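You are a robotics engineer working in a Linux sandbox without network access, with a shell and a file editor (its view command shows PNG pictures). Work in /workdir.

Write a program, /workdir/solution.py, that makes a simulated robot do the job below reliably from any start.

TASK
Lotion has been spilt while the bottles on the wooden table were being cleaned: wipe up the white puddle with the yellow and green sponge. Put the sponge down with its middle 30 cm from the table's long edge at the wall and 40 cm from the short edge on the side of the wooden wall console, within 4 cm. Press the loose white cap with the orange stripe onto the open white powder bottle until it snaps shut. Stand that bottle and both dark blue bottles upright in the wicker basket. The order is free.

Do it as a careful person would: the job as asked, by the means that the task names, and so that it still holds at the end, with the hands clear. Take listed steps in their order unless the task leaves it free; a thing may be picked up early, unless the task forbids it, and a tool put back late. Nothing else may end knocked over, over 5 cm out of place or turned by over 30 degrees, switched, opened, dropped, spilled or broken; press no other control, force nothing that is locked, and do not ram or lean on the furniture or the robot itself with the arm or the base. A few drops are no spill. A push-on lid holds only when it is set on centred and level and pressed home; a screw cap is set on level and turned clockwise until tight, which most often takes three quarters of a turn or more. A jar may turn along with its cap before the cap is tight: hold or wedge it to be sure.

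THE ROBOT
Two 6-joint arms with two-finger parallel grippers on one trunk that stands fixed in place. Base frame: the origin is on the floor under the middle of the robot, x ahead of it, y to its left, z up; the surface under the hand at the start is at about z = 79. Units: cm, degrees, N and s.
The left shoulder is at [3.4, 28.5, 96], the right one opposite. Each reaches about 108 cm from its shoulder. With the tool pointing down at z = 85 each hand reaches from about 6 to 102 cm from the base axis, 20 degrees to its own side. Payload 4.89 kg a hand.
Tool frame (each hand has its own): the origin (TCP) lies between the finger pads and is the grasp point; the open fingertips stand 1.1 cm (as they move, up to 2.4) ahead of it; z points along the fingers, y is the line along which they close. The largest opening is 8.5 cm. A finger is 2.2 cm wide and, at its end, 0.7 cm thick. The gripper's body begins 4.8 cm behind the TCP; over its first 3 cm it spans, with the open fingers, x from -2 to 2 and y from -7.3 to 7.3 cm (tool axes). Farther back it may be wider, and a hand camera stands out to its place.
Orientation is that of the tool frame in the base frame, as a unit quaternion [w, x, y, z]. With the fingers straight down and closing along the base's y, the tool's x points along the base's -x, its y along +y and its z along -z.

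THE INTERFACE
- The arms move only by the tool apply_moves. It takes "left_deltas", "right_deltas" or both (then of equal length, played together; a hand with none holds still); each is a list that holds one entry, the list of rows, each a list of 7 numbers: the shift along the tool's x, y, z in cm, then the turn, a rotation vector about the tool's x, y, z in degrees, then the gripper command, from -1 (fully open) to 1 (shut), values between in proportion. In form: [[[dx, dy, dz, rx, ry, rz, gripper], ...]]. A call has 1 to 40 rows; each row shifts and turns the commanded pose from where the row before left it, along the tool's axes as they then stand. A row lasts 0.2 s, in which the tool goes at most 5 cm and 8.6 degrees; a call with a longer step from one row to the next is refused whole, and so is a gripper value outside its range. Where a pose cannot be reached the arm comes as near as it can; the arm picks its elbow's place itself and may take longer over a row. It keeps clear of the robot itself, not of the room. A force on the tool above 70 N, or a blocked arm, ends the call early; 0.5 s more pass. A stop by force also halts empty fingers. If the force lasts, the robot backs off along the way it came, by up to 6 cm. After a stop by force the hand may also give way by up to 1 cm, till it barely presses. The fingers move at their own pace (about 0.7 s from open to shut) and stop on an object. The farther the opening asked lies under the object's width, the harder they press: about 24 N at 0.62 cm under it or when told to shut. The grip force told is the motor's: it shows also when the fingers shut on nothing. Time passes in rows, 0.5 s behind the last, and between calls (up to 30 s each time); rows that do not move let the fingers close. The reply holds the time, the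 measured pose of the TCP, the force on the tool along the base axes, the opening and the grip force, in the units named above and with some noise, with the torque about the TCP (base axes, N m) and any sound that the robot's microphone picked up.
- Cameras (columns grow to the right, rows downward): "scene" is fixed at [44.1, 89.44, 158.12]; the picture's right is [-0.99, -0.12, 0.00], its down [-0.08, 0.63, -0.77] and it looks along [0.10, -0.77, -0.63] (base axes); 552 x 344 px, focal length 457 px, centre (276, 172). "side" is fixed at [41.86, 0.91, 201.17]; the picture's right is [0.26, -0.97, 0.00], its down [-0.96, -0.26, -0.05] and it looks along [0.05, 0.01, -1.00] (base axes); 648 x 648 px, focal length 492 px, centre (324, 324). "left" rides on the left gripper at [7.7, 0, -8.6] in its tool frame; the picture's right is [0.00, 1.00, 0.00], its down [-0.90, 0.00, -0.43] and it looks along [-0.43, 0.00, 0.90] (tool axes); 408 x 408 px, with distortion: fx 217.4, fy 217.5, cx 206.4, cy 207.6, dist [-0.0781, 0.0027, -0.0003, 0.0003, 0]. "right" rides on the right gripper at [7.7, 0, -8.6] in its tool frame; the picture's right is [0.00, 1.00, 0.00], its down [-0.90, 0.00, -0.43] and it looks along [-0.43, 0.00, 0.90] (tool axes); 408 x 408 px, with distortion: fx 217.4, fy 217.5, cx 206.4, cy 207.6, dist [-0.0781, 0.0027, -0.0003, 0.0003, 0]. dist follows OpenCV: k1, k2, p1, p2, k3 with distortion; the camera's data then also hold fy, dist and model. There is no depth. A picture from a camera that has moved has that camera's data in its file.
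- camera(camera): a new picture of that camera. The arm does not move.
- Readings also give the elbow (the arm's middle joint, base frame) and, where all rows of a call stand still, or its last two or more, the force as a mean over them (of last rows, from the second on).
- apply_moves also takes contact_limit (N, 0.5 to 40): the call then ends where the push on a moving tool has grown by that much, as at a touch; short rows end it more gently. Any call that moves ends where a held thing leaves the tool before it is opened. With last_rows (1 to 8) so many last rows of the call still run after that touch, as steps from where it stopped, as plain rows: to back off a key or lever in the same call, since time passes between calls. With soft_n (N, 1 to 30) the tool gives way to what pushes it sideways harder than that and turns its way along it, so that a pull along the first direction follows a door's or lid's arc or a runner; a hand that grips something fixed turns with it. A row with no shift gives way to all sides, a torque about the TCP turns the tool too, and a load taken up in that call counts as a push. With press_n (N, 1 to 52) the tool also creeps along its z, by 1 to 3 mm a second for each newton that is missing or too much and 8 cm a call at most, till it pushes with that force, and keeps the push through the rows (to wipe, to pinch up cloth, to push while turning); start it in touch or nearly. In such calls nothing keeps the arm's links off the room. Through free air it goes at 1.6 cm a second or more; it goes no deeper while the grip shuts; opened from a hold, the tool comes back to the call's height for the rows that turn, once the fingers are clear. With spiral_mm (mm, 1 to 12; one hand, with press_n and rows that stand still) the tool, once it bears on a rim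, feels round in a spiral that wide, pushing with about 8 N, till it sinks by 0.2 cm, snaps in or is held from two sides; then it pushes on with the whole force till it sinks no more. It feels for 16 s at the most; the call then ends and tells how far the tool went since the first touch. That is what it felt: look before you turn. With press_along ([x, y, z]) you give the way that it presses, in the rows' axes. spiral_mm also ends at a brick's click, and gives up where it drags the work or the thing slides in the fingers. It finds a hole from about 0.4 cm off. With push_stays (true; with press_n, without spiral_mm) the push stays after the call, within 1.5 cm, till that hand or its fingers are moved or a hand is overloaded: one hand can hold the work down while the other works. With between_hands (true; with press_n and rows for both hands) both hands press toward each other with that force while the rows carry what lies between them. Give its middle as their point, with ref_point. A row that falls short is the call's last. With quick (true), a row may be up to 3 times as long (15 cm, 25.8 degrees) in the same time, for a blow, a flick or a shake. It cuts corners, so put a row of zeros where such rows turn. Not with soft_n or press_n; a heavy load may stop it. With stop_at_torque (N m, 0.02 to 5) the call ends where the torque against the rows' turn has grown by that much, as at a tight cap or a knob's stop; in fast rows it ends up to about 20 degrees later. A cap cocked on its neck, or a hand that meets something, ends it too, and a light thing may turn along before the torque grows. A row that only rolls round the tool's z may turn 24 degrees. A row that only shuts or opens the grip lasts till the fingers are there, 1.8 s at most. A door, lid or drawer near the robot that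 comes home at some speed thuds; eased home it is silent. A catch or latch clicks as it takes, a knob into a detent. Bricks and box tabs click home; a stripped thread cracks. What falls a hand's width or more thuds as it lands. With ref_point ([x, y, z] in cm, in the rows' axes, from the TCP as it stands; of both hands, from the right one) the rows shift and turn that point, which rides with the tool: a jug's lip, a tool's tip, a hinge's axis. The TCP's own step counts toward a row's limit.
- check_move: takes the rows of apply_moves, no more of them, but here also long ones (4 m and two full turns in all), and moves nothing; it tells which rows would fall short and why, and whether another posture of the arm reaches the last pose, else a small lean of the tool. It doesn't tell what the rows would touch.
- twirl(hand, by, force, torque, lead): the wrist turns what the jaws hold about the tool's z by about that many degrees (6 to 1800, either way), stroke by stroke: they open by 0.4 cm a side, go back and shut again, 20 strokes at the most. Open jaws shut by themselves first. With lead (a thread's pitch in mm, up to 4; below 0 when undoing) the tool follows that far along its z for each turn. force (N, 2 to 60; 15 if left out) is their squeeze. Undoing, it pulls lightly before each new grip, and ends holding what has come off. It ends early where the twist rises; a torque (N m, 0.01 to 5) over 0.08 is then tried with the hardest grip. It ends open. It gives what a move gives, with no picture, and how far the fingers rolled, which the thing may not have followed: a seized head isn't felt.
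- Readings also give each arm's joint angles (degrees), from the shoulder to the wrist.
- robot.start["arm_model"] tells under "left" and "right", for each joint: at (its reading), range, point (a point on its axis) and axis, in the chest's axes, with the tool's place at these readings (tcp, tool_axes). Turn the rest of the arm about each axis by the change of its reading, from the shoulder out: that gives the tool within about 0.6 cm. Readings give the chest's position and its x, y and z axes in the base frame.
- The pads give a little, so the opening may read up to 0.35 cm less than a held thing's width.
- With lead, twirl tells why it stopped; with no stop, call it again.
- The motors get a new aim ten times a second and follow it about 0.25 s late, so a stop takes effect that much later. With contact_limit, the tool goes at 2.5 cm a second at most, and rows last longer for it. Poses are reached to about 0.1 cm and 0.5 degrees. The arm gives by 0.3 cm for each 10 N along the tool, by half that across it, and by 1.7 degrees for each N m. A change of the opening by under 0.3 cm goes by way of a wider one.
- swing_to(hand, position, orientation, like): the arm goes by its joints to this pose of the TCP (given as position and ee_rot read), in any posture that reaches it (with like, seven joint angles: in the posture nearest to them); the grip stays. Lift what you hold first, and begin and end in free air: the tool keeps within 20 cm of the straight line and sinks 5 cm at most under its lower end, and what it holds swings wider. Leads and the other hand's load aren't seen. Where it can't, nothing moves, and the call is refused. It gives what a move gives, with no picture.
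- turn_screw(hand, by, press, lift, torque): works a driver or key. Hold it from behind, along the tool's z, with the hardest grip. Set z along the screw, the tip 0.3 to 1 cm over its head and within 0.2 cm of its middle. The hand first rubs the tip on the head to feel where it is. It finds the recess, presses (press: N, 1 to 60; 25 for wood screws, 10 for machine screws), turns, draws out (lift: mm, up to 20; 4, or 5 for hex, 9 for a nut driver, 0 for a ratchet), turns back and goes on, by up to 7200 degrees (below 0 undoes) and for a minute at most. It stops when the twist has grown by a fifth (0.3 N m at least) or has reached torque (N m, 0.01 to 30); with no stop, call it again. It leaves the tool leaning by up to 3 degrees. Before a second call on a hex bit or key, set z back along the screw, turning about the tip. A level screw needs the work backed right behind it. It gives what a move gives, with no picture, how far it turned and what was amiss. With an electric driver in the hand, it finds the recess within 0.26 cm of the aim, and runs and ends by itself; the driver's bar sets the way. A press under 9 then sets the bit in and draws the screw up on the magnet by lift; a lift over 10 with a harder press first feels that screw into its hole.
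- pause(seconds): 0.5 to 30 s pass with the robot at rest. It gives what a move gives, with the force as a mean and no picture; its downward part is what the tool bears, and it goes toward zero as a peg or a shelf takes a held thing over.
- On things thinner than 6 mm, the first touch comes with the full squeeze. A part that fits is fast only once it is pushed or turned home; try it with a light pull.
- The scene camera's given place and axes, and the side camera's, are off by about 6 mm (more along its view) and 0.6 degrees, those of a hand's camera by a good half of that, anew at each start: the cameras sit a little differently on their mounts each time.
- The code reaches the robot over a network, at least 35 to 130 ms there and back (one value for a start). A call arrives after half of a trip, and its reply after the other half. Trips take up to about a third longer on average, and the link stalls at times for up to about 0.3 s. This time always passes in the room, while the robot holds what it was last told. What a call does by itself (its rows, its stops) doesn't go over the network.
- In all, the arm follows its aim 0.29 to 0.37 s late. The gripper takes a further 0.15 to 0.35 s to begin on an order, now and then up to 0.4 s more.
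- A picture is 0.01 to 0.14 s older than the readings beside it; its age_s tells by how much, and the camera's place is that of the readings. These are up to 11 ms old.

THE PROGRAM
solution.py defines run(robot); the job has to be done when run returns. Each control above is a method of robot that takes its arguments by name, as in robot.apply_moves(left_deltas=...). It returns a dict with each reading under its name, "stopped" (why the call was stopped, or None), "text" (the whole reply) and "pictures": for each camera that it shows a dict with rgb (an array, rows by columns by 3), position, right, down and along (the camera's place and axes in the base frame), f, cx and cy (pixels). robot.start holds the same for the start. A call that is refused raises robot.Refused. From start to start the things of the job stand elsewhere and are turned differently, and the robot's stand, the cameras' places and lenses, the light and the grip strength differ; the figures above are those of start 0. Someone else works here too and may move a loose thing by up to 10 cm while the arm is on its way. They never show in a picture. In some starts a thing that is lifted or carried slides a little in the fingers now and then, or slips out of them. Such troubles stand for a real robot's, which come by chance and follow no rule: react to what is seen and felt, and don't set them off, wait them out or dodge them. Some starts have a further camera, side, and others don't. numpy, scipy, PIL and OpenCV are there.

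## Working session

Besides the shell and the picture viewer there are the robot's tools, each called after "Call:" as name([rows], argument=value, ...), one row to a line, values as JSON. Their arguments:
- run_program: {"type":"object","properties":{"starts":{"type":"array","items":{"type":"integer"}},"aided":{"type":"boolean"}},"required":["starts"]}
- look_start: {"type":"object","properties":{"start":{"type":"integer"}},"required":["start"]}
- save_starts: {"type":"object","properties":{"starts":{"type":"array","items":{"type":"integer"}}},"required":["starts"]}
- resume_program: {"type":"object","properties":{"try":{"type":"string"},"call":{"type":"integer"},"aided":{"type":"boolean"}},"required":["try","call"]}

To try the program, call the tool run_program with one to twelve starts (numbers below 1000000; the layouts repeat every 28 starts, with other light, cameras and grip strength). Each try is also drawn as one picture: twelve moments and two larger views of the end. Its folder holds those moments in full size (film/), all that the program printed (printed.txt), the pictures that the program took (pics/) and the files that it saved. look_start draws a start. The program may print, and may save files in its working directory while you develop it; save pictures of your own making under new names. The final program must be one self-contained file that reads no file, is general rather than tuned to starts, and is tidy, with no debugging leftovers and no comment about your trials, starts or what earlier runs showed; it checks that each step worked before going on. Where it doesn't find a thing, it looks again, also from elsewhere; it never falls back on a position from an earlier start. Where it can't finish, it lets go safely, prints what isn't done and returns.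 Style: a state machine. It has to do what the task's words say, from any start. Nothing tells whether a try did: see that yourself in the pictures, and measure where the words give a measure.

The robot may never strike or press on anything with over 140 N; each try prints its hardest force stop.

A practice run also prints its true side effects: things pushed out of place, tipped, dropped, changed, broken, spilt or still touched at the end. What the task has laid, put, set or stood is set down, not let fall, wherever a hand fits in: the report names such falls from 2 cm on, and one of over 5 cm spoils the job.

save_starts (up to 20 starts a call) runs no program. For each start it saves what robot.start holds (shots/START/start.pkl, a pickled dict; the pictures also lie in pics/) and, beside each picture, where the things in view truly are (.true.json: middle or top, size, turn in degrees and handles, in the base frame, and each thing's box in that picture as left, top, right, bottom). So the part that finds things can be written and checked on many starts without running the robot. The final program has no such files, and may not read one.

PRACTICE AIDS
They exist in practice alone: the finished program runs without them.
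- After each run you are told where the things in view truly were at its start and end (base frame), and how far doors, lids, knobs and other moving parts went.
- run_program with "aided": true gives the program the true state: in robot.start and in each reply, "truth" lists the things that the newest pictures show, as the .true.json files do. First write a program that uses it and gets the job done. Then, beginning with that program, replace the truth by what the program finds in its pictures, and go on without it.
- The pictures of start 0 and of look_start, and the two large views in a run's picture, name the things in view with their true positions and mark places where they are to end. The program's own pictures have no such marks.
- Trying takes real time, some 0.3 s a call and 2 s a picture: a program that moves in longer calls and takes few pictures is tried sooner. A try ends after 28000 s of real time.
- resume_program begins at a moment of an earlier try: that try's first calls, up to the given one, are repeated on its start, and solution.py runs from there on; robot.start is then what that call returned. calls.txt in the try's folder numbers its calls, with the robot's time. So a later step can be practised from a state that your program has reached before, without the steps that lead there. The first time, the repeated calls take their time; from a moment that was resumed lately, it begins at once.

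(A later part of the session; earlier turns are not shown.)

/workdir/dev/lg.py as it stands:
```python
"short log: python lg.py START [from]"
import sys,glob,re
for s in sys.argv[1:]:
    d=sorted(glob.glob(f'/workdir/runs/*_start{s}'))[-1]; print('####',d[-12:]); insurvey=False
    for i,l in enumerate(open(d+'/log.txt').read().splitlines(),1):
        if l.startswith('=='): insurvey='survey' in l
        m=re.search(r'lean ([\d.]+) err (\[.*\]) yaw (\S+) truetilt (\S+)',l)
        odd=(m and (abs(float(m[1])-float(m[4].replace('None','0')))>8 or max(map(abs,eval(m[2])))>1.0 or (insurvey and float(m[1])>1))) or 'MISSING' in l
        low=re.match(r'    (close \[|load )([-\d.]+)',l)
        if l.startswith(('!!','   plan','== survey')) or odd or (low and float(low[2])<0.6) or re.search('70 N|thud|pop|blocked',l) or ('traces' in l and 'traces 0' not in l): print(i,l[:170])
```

Call:
run_program(starts=[200,201,202,203,204,205,206,219], aided=true)

```text
start 200: the program ran to its end; ended at 562 s after 277 calls; force stops 0; side effects: none; picture: runs/017_start200/film.png
truly, at the start (base frame, cm): sponge middle [41.5, -25.8, 80.6]; wooden table top [65.0, 10.0, 79.0], turned -90.0 degrees; powder bottle middle [99.9, -11.1, 86.3], turned 179.0 degrees; wicker basket middle [46.6, 10.5, 84.5], turned -168.0 degrees; lotion bottle middle [102.1, 6.4, 88.4], turned -90.0 degrees; lotion bottle middle [87.3, -22.2, 88.4], turned 47.0 degrees; wet wipe middle [50.1, -44.5, 82.6], its own corners [[44.1, -41.8, 81.6], [56.2, -43.3, 81.6], [56.6, -39.7, 82.7], [45.4, -40.7, 83.1]], 47% lying open; wet wipe middle [49.6, -46.8, 81.5], its own corners [[43.5, -45.0, 81.6], [55.8, -46.5, 81.6], [56.4, -41.6, 81.4], [44.1, -40.0, 81.4]], 67% lying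 open; wet wipes pack middle [49.7, -45.8, 81.2], turned -7.0 degrees; wipes lid middle [48.9, -52.1, 84.5], turned to 163.2 degrees (shut 0.0, open 172.0); bottle cap middle [87.3, -22.2, 97.5], turned 47.0 degrees
truly, at the end (base frame, cm): sponge middle [74.4, -24.8, 80.6]; wooden table top [65.0, 10.0, 79.0], turned -90.0 degrees; powder bottle middle [37.3, 8.4, 87.1], turned -109.0 degrees; wicker basket middle [46.7, 10.5, 84.5], turned -167.0 degrees; lotion bottle middle [55.9, 12.8, 89.2], turned -76.0 degrees; lotion bottle middle [47.0, 10.2, 89.2], turned 86.0 degrees; wipes lid middle [48.9, -52.1, 84.5], turned to 163.2 degrees (shut 0.0, open 172.0)
truly, parts that move: wipes lid turns from 0 (shut) to 172 (open) degrees: 163.2 at the start, 163.2 to 163.2 on the way, 163.2 at the end; flip lid turns from 0 (shut) to 150 (open) degrees: -0 at the start, -0 to -0 on the way, -0 at the end
no side
drop powder bottle 0.33 [91.0, -14.0, 97.0]
Trouble: the powder bottle left the fingers
drop other blue bottle 1 [47.0, 11.0, 109.0]
Trouble: the other blue bottle left the fingers
The job is done.
calls 277 t 561.3 cpu 36

start 201: the program ran to its end; ended at 583 s after 295 calls; force stops 0; side effects: blue bottle/cap was dropped, not set down; white bottle was dropped, not set down; powder bottle was let fall 29 cm into its place; picture: runs/017_start201/film.png
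truly, at the start (base frame, cm): sponge middle [40.3, -17.6, 80.6]; wooden table top [65.0, 15.0, 79.0], turned -90.0 degrees; powder bottle middle [96.4, 6.5, 86.3], turned 100.0 degrees; wicker basket middle [45.8, 17.3, 84.5], turned -117.0 degrees; lotion bottle middle [75.2, 1.2, 88.4], turned 6.0 degrees; lotion bottle middle [94.5, -33.6, 88.4], turned 159.0 degrees; wet wipe middle [50.1, -39.5, 82.6], its own corners [[44.1, -36.8, 81.6], [56.2, -38.3, 81.6], [56.6, -34.7, 82.7], [45.4, -35.7, 83.1]], 47% lying open; wet wipe middle [49.8, -39.8, 81.5], its own corners [[43.5, -40.0, 81.6], [55.8, -41.7, 81.7], [55.2, -46.5, 81.5], [42.9, -45.1, 81.5]], 66% lying open; bottle cap middle [75.2, 1.2, 97.5], turned 6.0 degrees; wipes lid middle [48.9, -47.1, 84.5], turned to 163.2 degrees (shut 0.0, open 172.0); wet wipe middle [49.6, -41.8, 81.5], its own corners [[43.5, -40.0, 81.6], [55.8, -41.5, 81.6], [56.4, -36.6, 81.4], [44.1, -35.0, 81.4]], 67% lying open; wet wipes pack middle [49.7, -40.8, 81.2], turned -7.0 degrees; flip lid middle [88.5, 18.6, 96.9], turned to -0.0 degrees (shut 0.0, open 150.0); bottle cap middle [72.0, 12.0, 81.0], turned -90.0 degrees
truly, at the end (base frame, cm): sponge middle [74.2, -19.5, 80.6]; wooden table top [65.0, 15.0, 79.0], turned -90.0 degrees; powder bottle middle [46.1, 17.4, 87.1], turned 152.0 degrees; wicker basket middle [45.8, 17.3, 84.5], turned -117.0 degrees; lotion bottle middle [41.4, 8.7, 89.2], turned -28.0 degrees; lotion bottle middle [50.6, 26.1, 89.2], turned 170.0 degrees
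truly, parts that move: wipes lid turns from 0 (shut) to 172 (open) degrees: 163.2 at the start, 163.2 to 163.2 on the way, 163.2 at the end; flip lid turns from 0 (shut) to 150 (open) degrees: -0 at the start, -0 to -0 on the way, -0 at the end; spray bottle trigger turns from 0 (shut) to 20 (open) degrees: -0 at the start, -0 to -0 on the way, -0 at the end
no side
drop powder bottle 0.87 [47.0, 17.0, 116.0]
Trouble: the powder bottle left the fingers
drop blue bottle 0.26 [91.0, -34.0, 100.0]
Trouble: the blue bottle left the fingers
The job is done.
calls 295 t 583.0 cpu 29

start 202: the program ran to its end; ended at 525 s after 281 calls; force stops 0; side effects: white bottle was dropped, not set down; white bottle/cap was dropped, not set down; picture: runs/017_start202/film.png
truly, at the start (base frame, cm): sponge middle [39.4, -13.9, 80.6]; wooden table top [65.0, 10.0, 79.0], turned -90.0 degrees; powder bottle middle [93.0, -7.2, 86.3], turned -9.0 degrees; wicker basket middle [47.4, 31.2, 84.5], turned 12.0 degrees; lotion bottle middle [79.6, -8.7, 88.4], turned -126.0 degrees; lotion bottle middle [87.3, 1.4, 88.4], turned 123.0 degrees; bottle cap middle [79.6, -8.7, 97.5], turned -126.0 degrees; bottle cap middle [72.0, 7.0, 81.0], turned -90.0 degrees; wet wipe middle [50.1, -44.5, 82.6], its own corners [[44.1, -41.8, 81.6], [56.2, -43.3, 81.6], [56.6, -39.7, 82.7], [45.4, -40.7, 83.1]], 47% lying open; bottle cap middle [87.3, 1.4, 97.5], turned 123.0 degrees
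truly, at the end (base frame, cm): sponge middle [74.6, -24.3, 80.6]; wooden table top [65.0, 10.0, 79.0], turned -90.0 degrees; powder bottle middle [38.1, 29.0, 87.1], turned 75.0 degrees; wicker basket middle [47.4, 31.2, 84.5], turned 12.0 degrees; lotion bottle middle [56.7, 32.9, 89.2], turned -79.0 degrees; lotion bottle middle [47.5, 31.3, 89.2], turned 118.0 degrees; wipes lid middle [48.9, -52.1, 84.5], turned to 163.2 degrees (shut 0.0, open 172.0)
truly, parts that move: flip lid turns from 0 (shut) to 150 (open) degrees: -0 at the start, -0 to -0 on the way, -0 at the end; spray bottle trigger turns from 0 (shut) to 20 (open) degrees: -0 at the start, -0 to -0 on the way, -0 at the end; wipes lid turns from 0 (shut) to 172 (open) degrees: 163.2 at the start, 163.2 to 163.2 on the way, 163.2 at the end
drop powder bottle 0.34 [86.0, -10.0, 106.0]
Trouble: the powder bottle left the fingers
drop cap 0.68 [80.0, 2.0, 97.0]
Trouble: the cap left the fingers
The job is done.
calls 281 t 524.1 cpu 33

start 203: the program ran to its end; ended at 637 s after 343 calls; force stops 0; side effects: white bottle/cap was dropped, not set down; white bottle was dropped, not set down; picture: runs/017_start203/film.png
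truly, at the start (base frame, cm): sponge middle [43.3, -18.0, 80.6]; wooden table top [60.0, 10.0, 79.0], turned -90.0 degrees; powder bottle middle [80.4, 13.9, 86.3], turned 56.0 degrees; wicker basket middle [39.9, 17.0, 84.5], turned 135.0 degrees; lotion bottle middle [91.3, 6.6, 88.4], turned 164.0 degrees; lotion bottle middle [96.6, -29.4, 88.4], turned -60.0 degrees; bottle cap middle [67.0, 7.0, 81.0], turned -90.0 degrees; flip lid middle [89.3, 25.2, 96.9], turned to -0.0 degrees (shut 0.0, open 150.0); wet wipe middle [45.1, -44.5, 82.6], its own corners [[39.1, -41.8, 81.6], [51.2, -43.3, 81.6], [51.6, -39.7, 82.7], [40.4, -40.7, 83.1]], 47% lying open; nail brush middle [70.0, 42.0, 80.7], turned -20.0 degrees
truly, at the end (base frame, cm): sponge middle [69.3, -24.7, 80.6]; powder bottle middle [40.2, 16.7, 87.1], turned -150.0 degrees; wicker basket middle [39.9, 17.0, 84.5], turned 135.0 degrees; lotion bottle middle [33.4, 23.7, 89.2], turned -134.0 degrees; lotion bottle middle [47.0, 10.0, 89.2], turned 43.0 degrees; wipes lid middle [43.9, -52.1, 84.5], turned to 163.2 degrees (shut 0.0, open 172.0)
truly, parts that move: flip lid turns from 0 (shut) to 150 (open) degrees: -0 at the start, -0 to -0 on the way, -0 at the end; wipes lid turns from 0 (shut) to 172 (open) degrees: 163.2 at the start, 163.2 to 163.2 on the way, 163.2 at the end; spray bottle trigger turns from 0 (shut) to 20 (open) degrees: -0 at the start, -0 to -0 on the way, -0 at the end
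no side
drop powder bottle 0.62 [74.0, 13.0, 101.0]
Trouble: the powder bottle left the fingers
Trouble: the powder bottle left the fingers
drop cap 0.52 [61.0, 8.0, 97.0]
Trouble: the cap left the fingers
The job is done.
calls 343 t 637.3 cpu 31

start 204: the program ran to its end; ended at 475 s after 268 calls; force stops 0; side effects: none; picture: runs/017_start204/film.png
truly, at the start (base frame, cm): sponge middle [39.9, -15.8, 80.6]; wooden table top [60.0, 15.0, 79.0], turned -90.0 degrees; powder bottle middle [78.5, 26.8, 86.3], turned -101.0 degrees; wicker basket middle [41.1, 32.0, 84.5], turned -156.0 degrees; lotion bottle middle [78.1, -3.1, 88.4], turned -7.0 degrees; lotion bottle middle [89.1, -23.5, 88.4], turned -32.0 degrees; bottle cap middle [78.1, -3.1, 97.5], turned -7.0 degrees; bottle cap middle [89.1, -23.5, 97.5], turned -32.0 degrees; wet wipe middle [45.1, -39.5, 82.6], its own corners [[39.1, -36.8, 81.6], [51.2, -38.2, 81.6], [51.6, -34.7, 82.7], [40.4, -35.7, 83.1]], 47% lying open; bottle cap middle [67.0, 12.0, 81.0], turned -90.0 degrees; wet wipes pack middle [44.7, -40.8, 81.2], turned -7.0 degrees
truly, at the end (base frame, cm): sponge middle [69.7, -19.9, 80.6]; wooden table top [60.0, 15.0, 79.0], turned -90.0 degrees; powder bottle middle [40.9, 32.2, 87.1], turned 128.0 degrees; wicker basket middle [41.1, 32.0, 84.5], turned -156.0 degrees; lotion bottle middle [49.8, 35.8, 89.2], turned -65.0 degrees; lotion bottle middle [32.4, 28.4, 89.2], turned 115.0 degrees; bottle cap middle [49.8, 35.8, 98.3], turned -65.0 degrees; bottle cap middle [40.9, 32.2, 94.8], turned -52.0 degrees; wipes lid middle [43.9, -47.1, 84.5], turned to 163.2 degrees (shut 0.0, open 172.0)
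truly, parts that move: flip lid turns from 0 (shut) to 150 (open) degrees: -0 at the start, -0 to -0 on the way, -0 at the end; wipes lid turns from 0 (shut) to 172 (open) degrees: 163.2 at the start, 163.2 to 163.2 on the way, 163.2 at the end; spray bottle trigger turns from 0 (shut) to 20 (open) degrees: -0 at the start, -0 to -0 on the way, -0 at the end
drop powder bottle 0.46 [71.0, 27.0, 101.0]
Trouble: the powder bottle left the fingers
drop cap 0.24 [67.0, 12.0, 85.0]
Trouble: the cap left the fingers
The job is done.
calls 268 t 474.2 cpu 24

start 205: the program ran to its end; ended at 730 s after 358 calls; force stops 0; side effects: blue bottle/cap was dropped, not set down; picture: runs/017_start205/film.png
truly, at the start (base frame, cm): sponge middle [30.3, -13.1, 80.6]; wooden table top [65.0, 15.0, 79.0], turned -90.0 degrees; powder bottle middle [100.5, -11.2, 86.3], turned -31.0 degrees; wicker basket middle [34.5, 16.1, 84.5], turned 85.0 degrees; lotion bottle middle [85.8, -11.6, 88.4], turned 58.0 degrees; lotion bottle middle [77.5, -31.8, 88.4], turned -57.0 degrees; bottle cap middle [77.5, -31.8, 97.5], turned -57.0 degrees; bottle cap middle [72.0, 12.0, 81.0], turned -90.0 degrees; wet wipe middle [50.1, -39.5, 82.6], its own corners [[44.1, -36.8, 81.6], [56.2, -38.3, 81.6], [56.6, -34.7, 82.7], [45.4, -35.7, 83.1]], 47% lying open; flip lid middle [88.5, 23.9, 96.9], turned to -0.0 degrees (shut 0.0, open 150.0); wipes lid middle [48.9, -47.1, 84.5], turned to 163.2 degrees (shut 0.0, open 172.0); wet wipe middle [49.6, -41.8, 81.5], its own corners [[43.5, -40.0, 81.6], [55.8, -41.5, 81.6], [56.4, -36.6, 81.4], [44.1, -35.0, 81.4]], 67% lying open; wet wipes pack middle [49.7, -40.8, 81.2], turned -7.0 degrees; bottle cap middle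 [85.8, -11.6, 97.5], turned 58.0 degrees; lotion bottle middle [88.5, 23.9, 87.7], turned -90.0 degrees
truly, at the end (base frame, cm): sponge middle [74.1, -19.9, 80.6]; wooden table top [65.0, 15.0, 79.0], turned -90.0 degrees; powder bottle middle [34.4, 15.9, 87.1], turned 175.0 degrees; wicker basket middle [34.5, 16.1, 84.5], turned 85.0 degrees; lotion bottle middle [33.5, 6.7, 89.2], turned 175.0 degrees; lotion bottle middle [35.4, 25.5, 89.2], turned 175.0 degrees
truly, parts that move: flip lid turns from 0 (shut) to 150 (open) degrees: -0 at the start, -0 to -0 on the way, -0 at the end; wipes lid turns from 0 (shut) to 172 (open) degrees: 163.2 at the start, 163.2 to 163.2 on the way, 163.2 at the end
no side
drop cap 0.32 [70.0, 12.0, 85.0]
Trouble: the cap left the fingers
drop other blue bottle 0.83 [55.0, 5.0, 104.0]
Trouble: the other blue bottle left the fingers
Trouble: the cap did not come to rest where it should
Trouble: there is no place for the cap
Trouble: there is no place for the cap
The job is done.
calls 358 t 729.7 cpu 39

start 206: the program ran to its end; ended at 503 s after 281 calls; force stops 0; side effects: none; picture: runs/017_start206/film.png
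truly, at the start (base frame, cm): sponge middle [32.6, -23.7, 80.6]; wooden table top [65.0, 10.0, 79.0], turned -90.0 degrees; powder bottle middle [63.2, 11.1, 86.3], turned -141.0 degrees; wicker basket middle [37.6, 11.9, 84.5], turned -85.0 degrees; lotion bottle middle [92.0, 9.9, 88.4], turned 73.0 degrees; lotion bottle middle [75.3, -14.8, 88.4], turned 73.0 degrees; bottle cap middle [75.3, -14.8, 97.5], turned 73.0 degrees; wet wipe middle [50.1, -44.5, 82.6], its own corners [[44.1, -41.8, 81.6], [56.2, -43.3, 81.6], [56.6, -39.7, 82.7], [45.4, -40.7, 83.1]], 47% lying open; wet wipes pack middle [49.7, -45.8, 81.2], turned -7.0 degrees; wipes lid middle [48.9, -52.1, 84.5], turned to 163.2 degrees (shut 0.0, open 172.0); flip lid middle [79.8, 25.2, 96.9], turned to -0.0 degrees (shut 0.0, open 150.0)
truly, at the end (base frame, cm): sponge middle [74.5, -24.8, 80.6]; wooden table top [65.0, 10.0, 79.0], turned -90.0 degrees; powder bottle middle [37.9, 11.8, 87.1], turned -175.0 degrees; wicker basket middle [37.6, 11.9, 84.5], turned -85.0 degrees; lotion bottle middle [37.0, 21.6, 89.2], turned 8.0 degrees; lotion bottle middle [38.5, 2.5, 89.2], turned 6.0 degrees; wipes lid middle [48.9, -52.1, 84.5], turned to 163.2 degrees (shut 0.0, open 172.0)
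truly, parts that move: wipes lid turns from 0 (shut) to 172 (open) degrees: 163.2 at the start, 163.2 to 163.2 on the way, 163.2 at the end; flip lid turns from 0 (shut) to 150 (open) degrees: -0 at the start, -0 to -0 on the way, -0 at the end
drop powder bottle 0.43 [63.0, 11.0, 95.0]
Trouble: the powder bottle left the fingers
drop other blue bottle 0.71 [69.0, 4.0, 103.0]
Trouble: the other blue bottle left the fingers
The job is done.
calls 281 t 502.6 cpu 25

start 219: the program ran to its end; ended at 967 s after 486 calls; force stops 0; side effects: white bottle was dropped, not set down; powder bottle was let fall 13 cm into its place; picture: runs/017_start219/film.png
truly, at the start (base frame, cm): sponge middle [36.2, -4.4, 80.6]; wooden table top [60.0, 10.0, 79.0], turned -90.0 degrees; powder bottle middle [71.9, 22.1, 86.3], turned 18.0 degrees; wicker basket middle [28.6, 48.3, 84.5], turned 90.0 degrees; lotion bottle middle [79.1, 11.0, 88.4], turned 70.0 degrees; lotion bottle middle [76.5, -2.2, 88.4], turned 65.0 degrees; bottle cap middle [79.1, 11.0, 97.5], turned 70.0 degrees; flip lid middle [83.5, 31.2, 96.9], turned to -0.0 degrees (shut 0.0, open 150.0); nail brush middle [70.0, 42.0, 80.7], turned -20.0 degrees; bottle cap middle [67.0, 7.0, 81.0], turned -90.0 degrees; lotion bottle middle [83.5, 31.2, 87.7], turned -90.0 degrees; bottle cap middle [76.5, -2.2, 97.5], turned 65.0 degrees
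truly, at the end (base frame, cm): sponge middle [69.8, -24.2, 80.6]; wooden table top [60.0, 10.0, 79.0], turned -90.0 degrees; powder bottle middle [31.0, 48.6, 87.1], turned -14.0 degrees; wicker basket middle [28.6, 48.3, 84.5], turned 90.0 degrees; lotion bottle middle [29.1, 57.7, 89.2], turned 87.0 degrees; lotion bottle middle [29.0, 38.8, 89.2], turned 180.0 degrees; wipes lid middle [43.9, -52.1, 84.5], turned to 163.2 degrees (shut 0.0, open 172.0); bottle cap middle [29.0, 38.8, 98.3], turned 180.0 degrees; bottle cap middle [31.0, 48.6, 94.8], turned -15.0 degrees; bottle cap middle [29.1, 57.7, 98.3], turned 87.0 degrees
truly, parts that move: flip lid turns from 0 (shut) to 150 (open) degrees: -0 at the start, -0 to -0 on the way, -0 at the end; wipes lid turns from 0 (shut) to 172 (open) degrees: 163.2 at the start, 163.2 to 163.2 on the way, 163.2 at the end; spray bottle trigger turns from 0 (shut) to 20 (open) degrees: -0 at the start, -0 to -0 on the way, -0 at the end
drop powder bottle 1 [30.0, 48.0, 101.0]
Trouble: the powder bottle left the fingers
drop cap 0.99 [65.0, 2.0, 85.0]
Trouble: the cap left the fingers
Trouble: no free way for the right arm
Trouble: no free way for the right arm
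Trouble: no free way for the right arm
Trouble: no free way for the right arm
Trouble: no free way for the right arm
Trouble: no free way for the right arm
Trouble: the cap cannot be brought onto the bottle
The job is done.
calls 486 t 966.3 cpu 114
```

```bash
cd /workdir/dev; python lg.py 201 219 205 203
```

```text
#### 017_start201
1 == survey 
39    plan powder bottle put left 3.0 [10.0, 30.0, 0.0] 7.0
53 39 84.9 l 7 [45.85, 17.26, 111.48] F [0.31, -0.07, -0.42] gap 8.53 0.0   thud
54 !! put the powder bottle left the fingers
57 == survey powder bottle
94    plan powder bottle put left 0.0 [-38.0, -0.0, 0.0] 4.1
123    plan cap cap left 0.1 [-90.0, -0.0, 0.0] 4.1
153    plan blue bottle put right 0.1 [-21.0, 15.0, 0.0] 4.1
171 122 236.8 r 7 [87.69, -27.83, 110.89] F [0.06, 0.23, 0.19] gap 8.54 0.1   thud, thud
172 !! put the blue bottle left the fingers
175 == survey blue bottle
212     blue bottle [86.5, -45.4, 81.2] yaw -21 lean 90.0 err [-0.13, 0.21, -0.0] yaw -0 truetilt 89
218    plan blue bottle put right 8.5 [-111.0, -35.0, -0.0] 7.7
249    plan other blue bottle put left 0.0 [7.0, -0.0, 0.0] 4.1
279    plan blue bottle put right 0.2 [60.0, 15.0, -0.0] 4.1
310    plan sponge wipe right 0.0 [-8.0, -0.0, 0.0] 6.4
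337     traces 95 [61.3, -17.3, 79.0]
365 == survey 
#### 017_start219
1 == survey 
37    plan powder bottle put left 0.7 [18.0, 45.0, 0.0] 4.1
54 !! put the powder bottle left the fingers
57 == survey powder bottle
93    plan other blue bottle put left 0.7 [-8.0, 15.0, 0.0] 4.1
124    plan blue bottle put right 1.1 [72.0, 45.0, 0.0] 4.1
157    plan sponge wipe right 0.1 [-39.0, -0.0, 0.0] 6.4
203    plan cap relay left 0.1 [-90.0, -0.0, 0.0] 4.1
222 !! put the cap left the fingers
225 == survey cap
261    plan powder bottle relay right 7.5 [-45.0, -20.0, 0.0] 4.1
278 !! put no free way for the right arm
280 !! recover no free way for the right arm
282 !! recover no free way for the right arm
288 == survey powder bottle
326    plan cap relay left 0.0 [-38.0, -0.0, 0.0] 4.1
359    plan cap relay left 0.0 [-30.0, -0.0, 0.0] 4.1
389    plan powder bottle relay right 13.0 [-43.0, -20.0, 0.0] 4.1
407 !! put no free way for the right arm
409 !! recover no free way for the right arm
411 !! recover no free way for the right arm
417 == survey powder bottle
457    plan powder bottle relay right 18.4 [-46.0, -20.0, 0.0] 4.1
490    plan powder bottle put left 1.1 [30.0, 45.0, -0.0] 4.1
523    plan cap cap right 6.3 [60.0, 15.0, 0.0] 7.0
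553 !! seat_cap the cap cannot be brought onto the bottle
554 !! cap the cap cannot be brought onto the bottle
572 == survey cap
602     other blue bottle [28.5, 59.6, 89.1] yaw 93 lean 12.0 err [-0.67, 2.0, -0.51] yaw 6 truetilt 0
608    plan cap cap right 12.4 [59.0, 15.0, 0.0] 7.0
641 == survey 
670     blue bottle [28.5, 58.6, 89.2] yaw -88 lean 5.3 err [-0.58, 0.88, -0.38] yaw 5 truetilt 0
#### 017_start205
1 == survey 
39    plan powder bottle put right 4.8 [149.0, -40.0, 0.0] 4.1
68    plan cap cap left 0.1 [-90.0, -0.0, 0.0] 4.1
89 !! seat_cap the cap left the fingers
90 !! cap the cap left the fingers
93 == survey cap
132    plan other blue bottle put right 0.1 [58.0, 15.0, 0.0] 4.1
147 106 226.2 r 7 [39.12, 7.22, 111.3] F [-0.73, -0.15, 0.07] gap 8.52 0.1   thud, thud
148 !! put the other blue bottle left the fingers
151 == survey other blue bottle
182     other blue bottle [53.3, -5.9, 81.2] yaw 12 lean 90.0 err [-0.03, 0.02, -0.0] yaw -0 truetilt 89
188    plan other blue bottle put right 8.5 [-78.0, -35.0, -0.0] 7.7
220    plan other blue bottle put left 0.2 [-61.0, 15.0, 0.0] 4.1
250    plan blue bottle put right 0.1 [-59.0, -0.0, 0.0] 4.1
280    plan cap put left 42.4 [16.0, -45.0, 0.0] 7.0
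313     cap [64.3, 8.3, 81.0] yaw -180 lean 90.0 err [0.05, -0.24, 0.04] yaw -1 truetilt 105
314    plan cap put left 14.9 [-90.0, -60.0, -0.0] 7.0
321     cap [64.2, 8.5, 81.0] yaw 179 lean 90.0 err [-0.01, 0.04, 0.04] yaw -2 truetilt 105
335     load 0.36
336     cap [64.5, 8.9, 86.3] yaw -169 lean 36.6 err [0.29, 0.69, 1.21] yaw 14 truetilt 2
340 !! put the cap did not come to rest where it should
342 !! recover there is no place for the cap
344 !! recover there is no place for the cap
350 == survey cap
389    plan cap cap right 0.4 [-21.0, -0.0, 0.0] 4.1
422    plan sponge wipe right 0.3 [90.0, -0.0, 0.0] 6.4
466 == survey 
#### 017_start203
1 == survey 
39    plan powder bottle put left 0.1 [54.0, -0.0, 0.0] 4.1
55 !! put the powder bottle left the fingers
58 == survey powder bottle
90     powder bottle [65.3, 24.5, 81.1] yaw 177 lean 90.0 err [0.1, 0.06, -0.0] yaw 0 truetilt 90
95    plan powder bottle put left 5.0 [87.0, -35.0, -0.0] 7.0
126     powder bottle [68.2, 21.5, 86.4] yaw 25 lean 0.0 err [0.45, -1.12, 0.05] yaw -4 truetilt 0
127    plan powder bottle put left 0.0 [25.0, -0.0, 0.0] 4.1
142 !! put the powder bottle left the fingers
146 == survey powder bottle
183    plan powder bottle put left 0.0 [28.0, -0.0, 0.0] 4.1
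212    plan cap cap left 0.1 [-92.0, -0.0, 0.0] 4.1
230 163 307.3 l 7 [56.49, 11.79, 99.12] F [-0.34, -0.11, -0.34] gap 8.52 0.1   thud
231 !! seat_cap the cap left the fingers
232 !! cap the cap left the fingers
235 == survey cap
272    plan cap put right 16.9 [56.0, -60.0, -0.0] 7.0
289     cap [52.4, -9.3, 83.9] yaw 147 lean 98.0 err [-0.1, -0.1, -0.05] yaw 2 truetilt 88
294     cap [62.9, -0.1, 85.6] yaw 146 lean 1.3 err [0.07, 0.3, -0.04] yaw -10 truetilt 10
302     close [0.53, 70.0]
304    plan cap cap left 0.3 [-27.0, -0.0, 0.0] 4.1
341    plan blue bottle put left 0.3 [-18.0, 15.0, 0.0] 4.1
370    plan other blue bottle put right 0.8 [1.0, 30.0, 0.0] 4.1
400    plan sponge wipe right 0.2 [-70.0, -0.0, 0.0] 6.4
442 == survey 
```

```bash
cd /workdir/dev; wc -l src/*.py; cat build.py; cat src/10_head.py src/20_shapes.py
```

```text
  113 src/10_head.py
  121 src/20_shapes.py
   91 src/30_arm.py
  124 src/40_view.py
   74 src/45_world.py
  327 src/50_fit.py
  346 src/60_plan.py
  131 src/70_body.py
  176 src/75_eyes.py
  341 src/80_job.py
 1844 total
import sys; from data import source
s=source()
if 'final' not in sys.argv:
    s+=open('/workdir/dev/debug.py').read()
    for f in sys.argv[1:]: s+=open('/workdir/dev/'+f).read()
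open('/workdir/solution.py','w').write(s); compile(s,'solution.py','exec'); print(len(s.splitlines()),'lines')
"""Wipe up the lotion, cap the powder bottle and stand three bottles in the basket.

The program keeps a model of the table (World), made by fitting known shapes to camera pictures
(Eyes), plans collision-free moves in that model (Planner), plays them (Body) and works through
the job as a state machine (Job). Units are cm, degrees and N; places are in the base frame.
"""
import functools
import itertools
import re
from collections import Counter, namedtuple

import cv2
import numpy as np
from scipy import ndimage
from scipy.cluster.hierarchy import fcluster, linkage
from scipy.spatial.transform import Rotation

HANDS = ("left", "right")
SIDE = {"left": 1.0, "right": -1.0}
UP = np.array([0.0, 0.0, 1.0])

TABLE_Z = 79.0
TABLE_SIZE = (80.0, 150.0)
TALLEST = 28
FRONT_X = 16.5
BASKET_FLOOR = 0.8
SPILL_STEP = 0.2
SPONGE_FROM_WALL, SPONGE_FROM_END = 30.0, 40.0


class Trouble(Exception):
    """A step did not go as planned; the state machine looks again and decides anew."""


class Dropped(Trouble):
    """The thing in the hand has left the fingers."""

    def __init__(self, name):
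        super().__init__("the %s left the fingers" % name)
        self.name = name


# ------------------------------------------------------------------ geometry

def wrap(angle, period=360.0):
    return (angle + period / 2) % period - period / 2


def heading(vector):
    return np.degrees(np.arctan2(vector[..., 1], vector[..., 0]))


def flat(angle):
    """The level unit vector with this heading."""
    return np.array([np.cos(np.radians(angle)), np.sin(np.radians(angle)), 0.0])


def turn(axis, angle):
    """Rotation matrix about x (0), y (1) or z (2); a stack of them for an array of angles."""
    c, s = np.cos(np.radians(angle)), np.sin(np.radians(angle))
    i, j = (axis + 1) % 3, (axis + 2) % 3
    out = np.zeros(np.shape(c) + (3, 3))
    out[..., axis, axis] = 1
    out[..., i, i], out[..., i, j], out[..., j, i], out[..., j, j] = c, -s, s, c
    return out


def frame(rotation, position):
    out = np.zeros(np.broadcast_shapes(np.shape(rotation)[:-2], np.shape(position)[:-1]) + (4, 4))
    out[..., :3, :3], out[..., :3, 3], out[..., 3, 3] = rotation, position, 1
    return out


def inverse(pose):
    return frame(pose[:3, :3].T, -pose[:3, :3].T @ pose[:3, 3])


def apply(pose, points):
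    """Points of a frame in the base frame; a stack of frames gives a stack of point sets."""
    return points @ np.swapaxes(pose[..., :3, :3], -1, -2) + pose[..., None, :3, 3]


def shifted(pose, shift):
    return frame(pose[:3, :3], pose[:3, 3] + shift)


def rotation_of(vector):
    return cv2.Rodrigues(np.radians(np.asarray(vector, float)))[0]


def gulf(a, b):
    """How far two poses are apart, in cm and degrees."""
    step = inverse(a) @ b
    return np.array([np.linalg.norm(step[:3, 3]), np.degrees(Rotation.from_matrix(step[:3, :3]).magnitude())])


def angle_between(a, b):
    return np.degrees(np.arccos(np.clip(a @ b, -1, 1)))


def tool_pose(position, azimuth, tilt=0.0, roll=0.0):
    """Tool frame with the fingers down, leaning by tilt toward azimuth, the camera behind them."""
    lean = turn(2, azimuth) @ turn(0, roll) @ turn(1, -np.asarray(tilt))
    return frame(lean * [-1, 1, -1], position)


def tool_angles(pose):
    """Azimuth, tilt and roll that tool_pose needs for this orientation."""
    lean = pose[:3, :3] * [-1, 1, -1]
    return np.degrees([np.arctan2(-lean[0, 1], lean[1, 1]), np.arctan2(lean[2, 0], lean[2, 2]),
                       np.arcsin(np.clip(lean[2, 1], -1, 1))])


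# ------------------------------------------------------------------ the things

def ring(z, a, b, power, count=32):
    """A rounded oblong with half-axes a and b at height z."""
    t = (np.arange(count) + 0.5) * 2 * np.pi / count
    c, s = np.cos(t), np.sin(t)
    r = (np.abs(c) ** power + np.abs(s) ** power) ** (-1 / power)
    return np.stack([a * r * c, b * r * s, np.full(count, z)], 1)


class Shape:
    """A solid made of convex parts, each a stack of sections (z, a, b, power), its foot at z = 0."""

    def __init__(self, name, colour, *parts, slack=0.07):
        self.name, self.colour, self.slack = name, colour, slack
        self.parts = [np.vstack([ring(*section) for section in part]) for part in parts]
        self.corners = np.vstack(self.parts)
        self.profile = np.array([section for part in parts for section in part], float)
        self.height = self.profile[-1, 0]
        self.half = np.append(self.profile[:, 1:3].max(0), self.height / 2)
        levels = np.linspace(0, self.height, int(self.height / 1.5) + 2)
        self.skin = np.vstack([ring(z, *self.section(z), count=16) for z in levels])

    def section(self, z):
        return [np.interp(z, self.profile[:, 0], self.profile[:, k]) for k in (1, 2, 3)]

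    def distance(self, points):
        """Roughly the signed distance of points (in the shape's frame) from its surface."""
        x, y, z = np.moveaxis(np.abs(points - [0, 0, self.height / 2]), -1, 0)
        a, b, power = self.section(points[..., 2])
        corner = b * np.minimum(1, (2 / power) ** 0.8)
        u, v = x - a + corner, y - b + corner
        side = np.hypot(np.maximum(u, 0), np.maximum(v, 0)) + np.minimum(np.maximum(u, v), 0) - corner
        end = z - self.height / 2
        return np.hypot(np.maximum(side, 0), np.maximum(end, 0)) + np.minimum(np.maximum(side, end), 0)


SHOULDER = 13.0
CAP_SECTIONS = [(0, 3.5, 2.04, 2.8), (2.9, 3.5, 2.04, 2.8), (3.5, 3.35, 1.92, 2.8), (3.9, 2.9, 1.6, 2.8),
                (4.1, 2.0, 1.0, 2.8)]
POWDER_PARTS = ([(0, 3.3, 1.8, 2.8), (0.5, 3.6, 2.05, 2.8), (3, 3.65, 2.1, 2.8), (10, 3.3, 1.95, 2.8)],
                [(10, 3.3, 1.95, 2.8), (12.7, 3.5, 2.04, 2.8), (SHOULDER, 3.4, 1.95, 2.8)])

CAP = Shape("cap", "white", CAP_SECTIONS)
POWDER = Shape("powder bottle", "white", *POWDER_PARTS, [(SHOULDER + 0.01, 1.3, 1.3, 2), (14.7, 1.3, 1.3, 2)])
CAPPED = Shape("capped powder bottle", "white", *POWDER_PARTS,
               [(SHOULDER + 0.01 + z, *rest) for z, *rest in CAP_SECTIONS])
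BLUE = Shape("blue bottle", "blue",
             [(0, 3.4, 1.85, 2.7), (0.5, 3.75, 2.15, 2.7), (2, 3.85, 2.2, 2.7), (12, 3.85, 2.2, 2.7),
              (13.5, 3.55, 2.18, 2.5), (16, 2.4, 2.05, 2.1)],
             [(16, 2.4, 2.05, 2.1), (17.2, 2.0, 2.0, 2)],
             [(17.2, 2.0, 2.0, 2), (19.4, 2.0, 2.0, 2), (19.6, 1.8, 1.8, 2)])
GREEN = Shape("green bottle", "pale", [(0, 3.3, 1.7, 3), (0.6, 3.65, 1.95, 3), (18.2, 3.65, 1.95, 3),
                                       (18.8, 3.3, 1.7, 3)], slack=0.15)
SPONGE = Shape("sponge", "sponge", [(0, 4.7, 3.2, 9), (3.2, 4.7, 3.2, 9)], slack=0.15)
BASKET = Shape("basket", "wicker", [(0, 15.0, 9.0, 9), (10.3, 17.0, 11.0, 9), (11.0, 16.6, 10.6, 9)],
               slack=0.3)
BASKET_HULL = Shape("basket", "wicker", [(0, 15.0, 9.0, 99), (10.3, 17.0, 11.0, 99), (11.0, 17.0, 11.0, 99)])
BASKET_WALL = 1.4

# Spots on the cap's orange stripe and in its socket: the spot, white on both sides of it, and its normal.
STRIPE = ring(2.65, 3.5, 2.04, 2.8, 24)
CAP_MARKS = np.vstack([np.stack([STRIPE, STRIPE - 0.9 * UP, STRIPE + 0.7 * UP, STRIPE * [0.1, 0.5, 0]], 1),
                       [[[0, y, 0], [-2.3, y, 0], [2.3, y, 0], -UP] for y in np.linspace(-0.6, 0.6, 8)]])

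# How a thing can rest: the axis about which it has tipped from upright, and how far.
UPRIGHT, FLAT, EDGE, INVERTED = (0, 0), (0, 90), (1, 90), (0, 180)
LEANING = tuple(itertools.product((0, 1), (20, 45, 70)))


def resting(shape, x, y, yaw, rest=UPRIGHT, ground=TABLE_Z):
    """Pose of a shape that rests on the ground with its middle over (x, y)."""
    rotation = turn(2, yaw) @ turn(*rest)
    middle = rotation[:, 2] * shape.half[2]
    return frame(rotation, [x - middle[0], y - middle[1], ground - (shape.corners @ rotation[2]).min()])


class Thing:
    """A shape at a pose."""

    def __init__(self, shape, pose):
        self.shape, self.pose = shape, pose

    @property
    def middle(self):
        return self.pose[:3, 3] + self.pose[:3, 2] * self.shape.half[2]

    @property
    def yaw(self):
        return heading(self.pose[:3, 0])

    @property
    def lean(self):
        return angle_between(self.pose[:3, 2], UP)

    @property
    def upright(self):
        return self.lean < 12

    def parts(self):
        return [apply(self.pose, part) for part in self.shape.parts]

    def local(self, points):
        return (points - self.pose[:3, 3]) @ self.pose[:3, :3]

    def distance(self, points):
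        local = self.local(points)
        if self.shape is not BASKET:
            return self.shape.distance(local)
        at_wall = np.minimum(local, [np.inf, np.inf, BASKET.height - 1])
        a, b, _ = BASKET.section(at_wall[..., 2])
        inner = np.minimum(np.minimum(a - np.abs(local[..., 0]), b - np.abs(local[..., 1])),
                           (a + b - 2.2 - np.abs(local[..., 0]) - np.abs(local[..., 1])) / np.sqrt(2))
        above = np.maximum(local[..., 2] - BASKET.height, 0)
        return np.maximum(BASKET_HULL.distance(local), np.hypot(np.maximum(inner - BASKET_WALL, 0), above) - 1e-3)

    def holds(self, point):
        """Whether the point lies within this thing's outline as seen from above."""
        return bool((np.abs(self.local(point)[:2]) < self.shape.half[:2] - 1.5).all())
```

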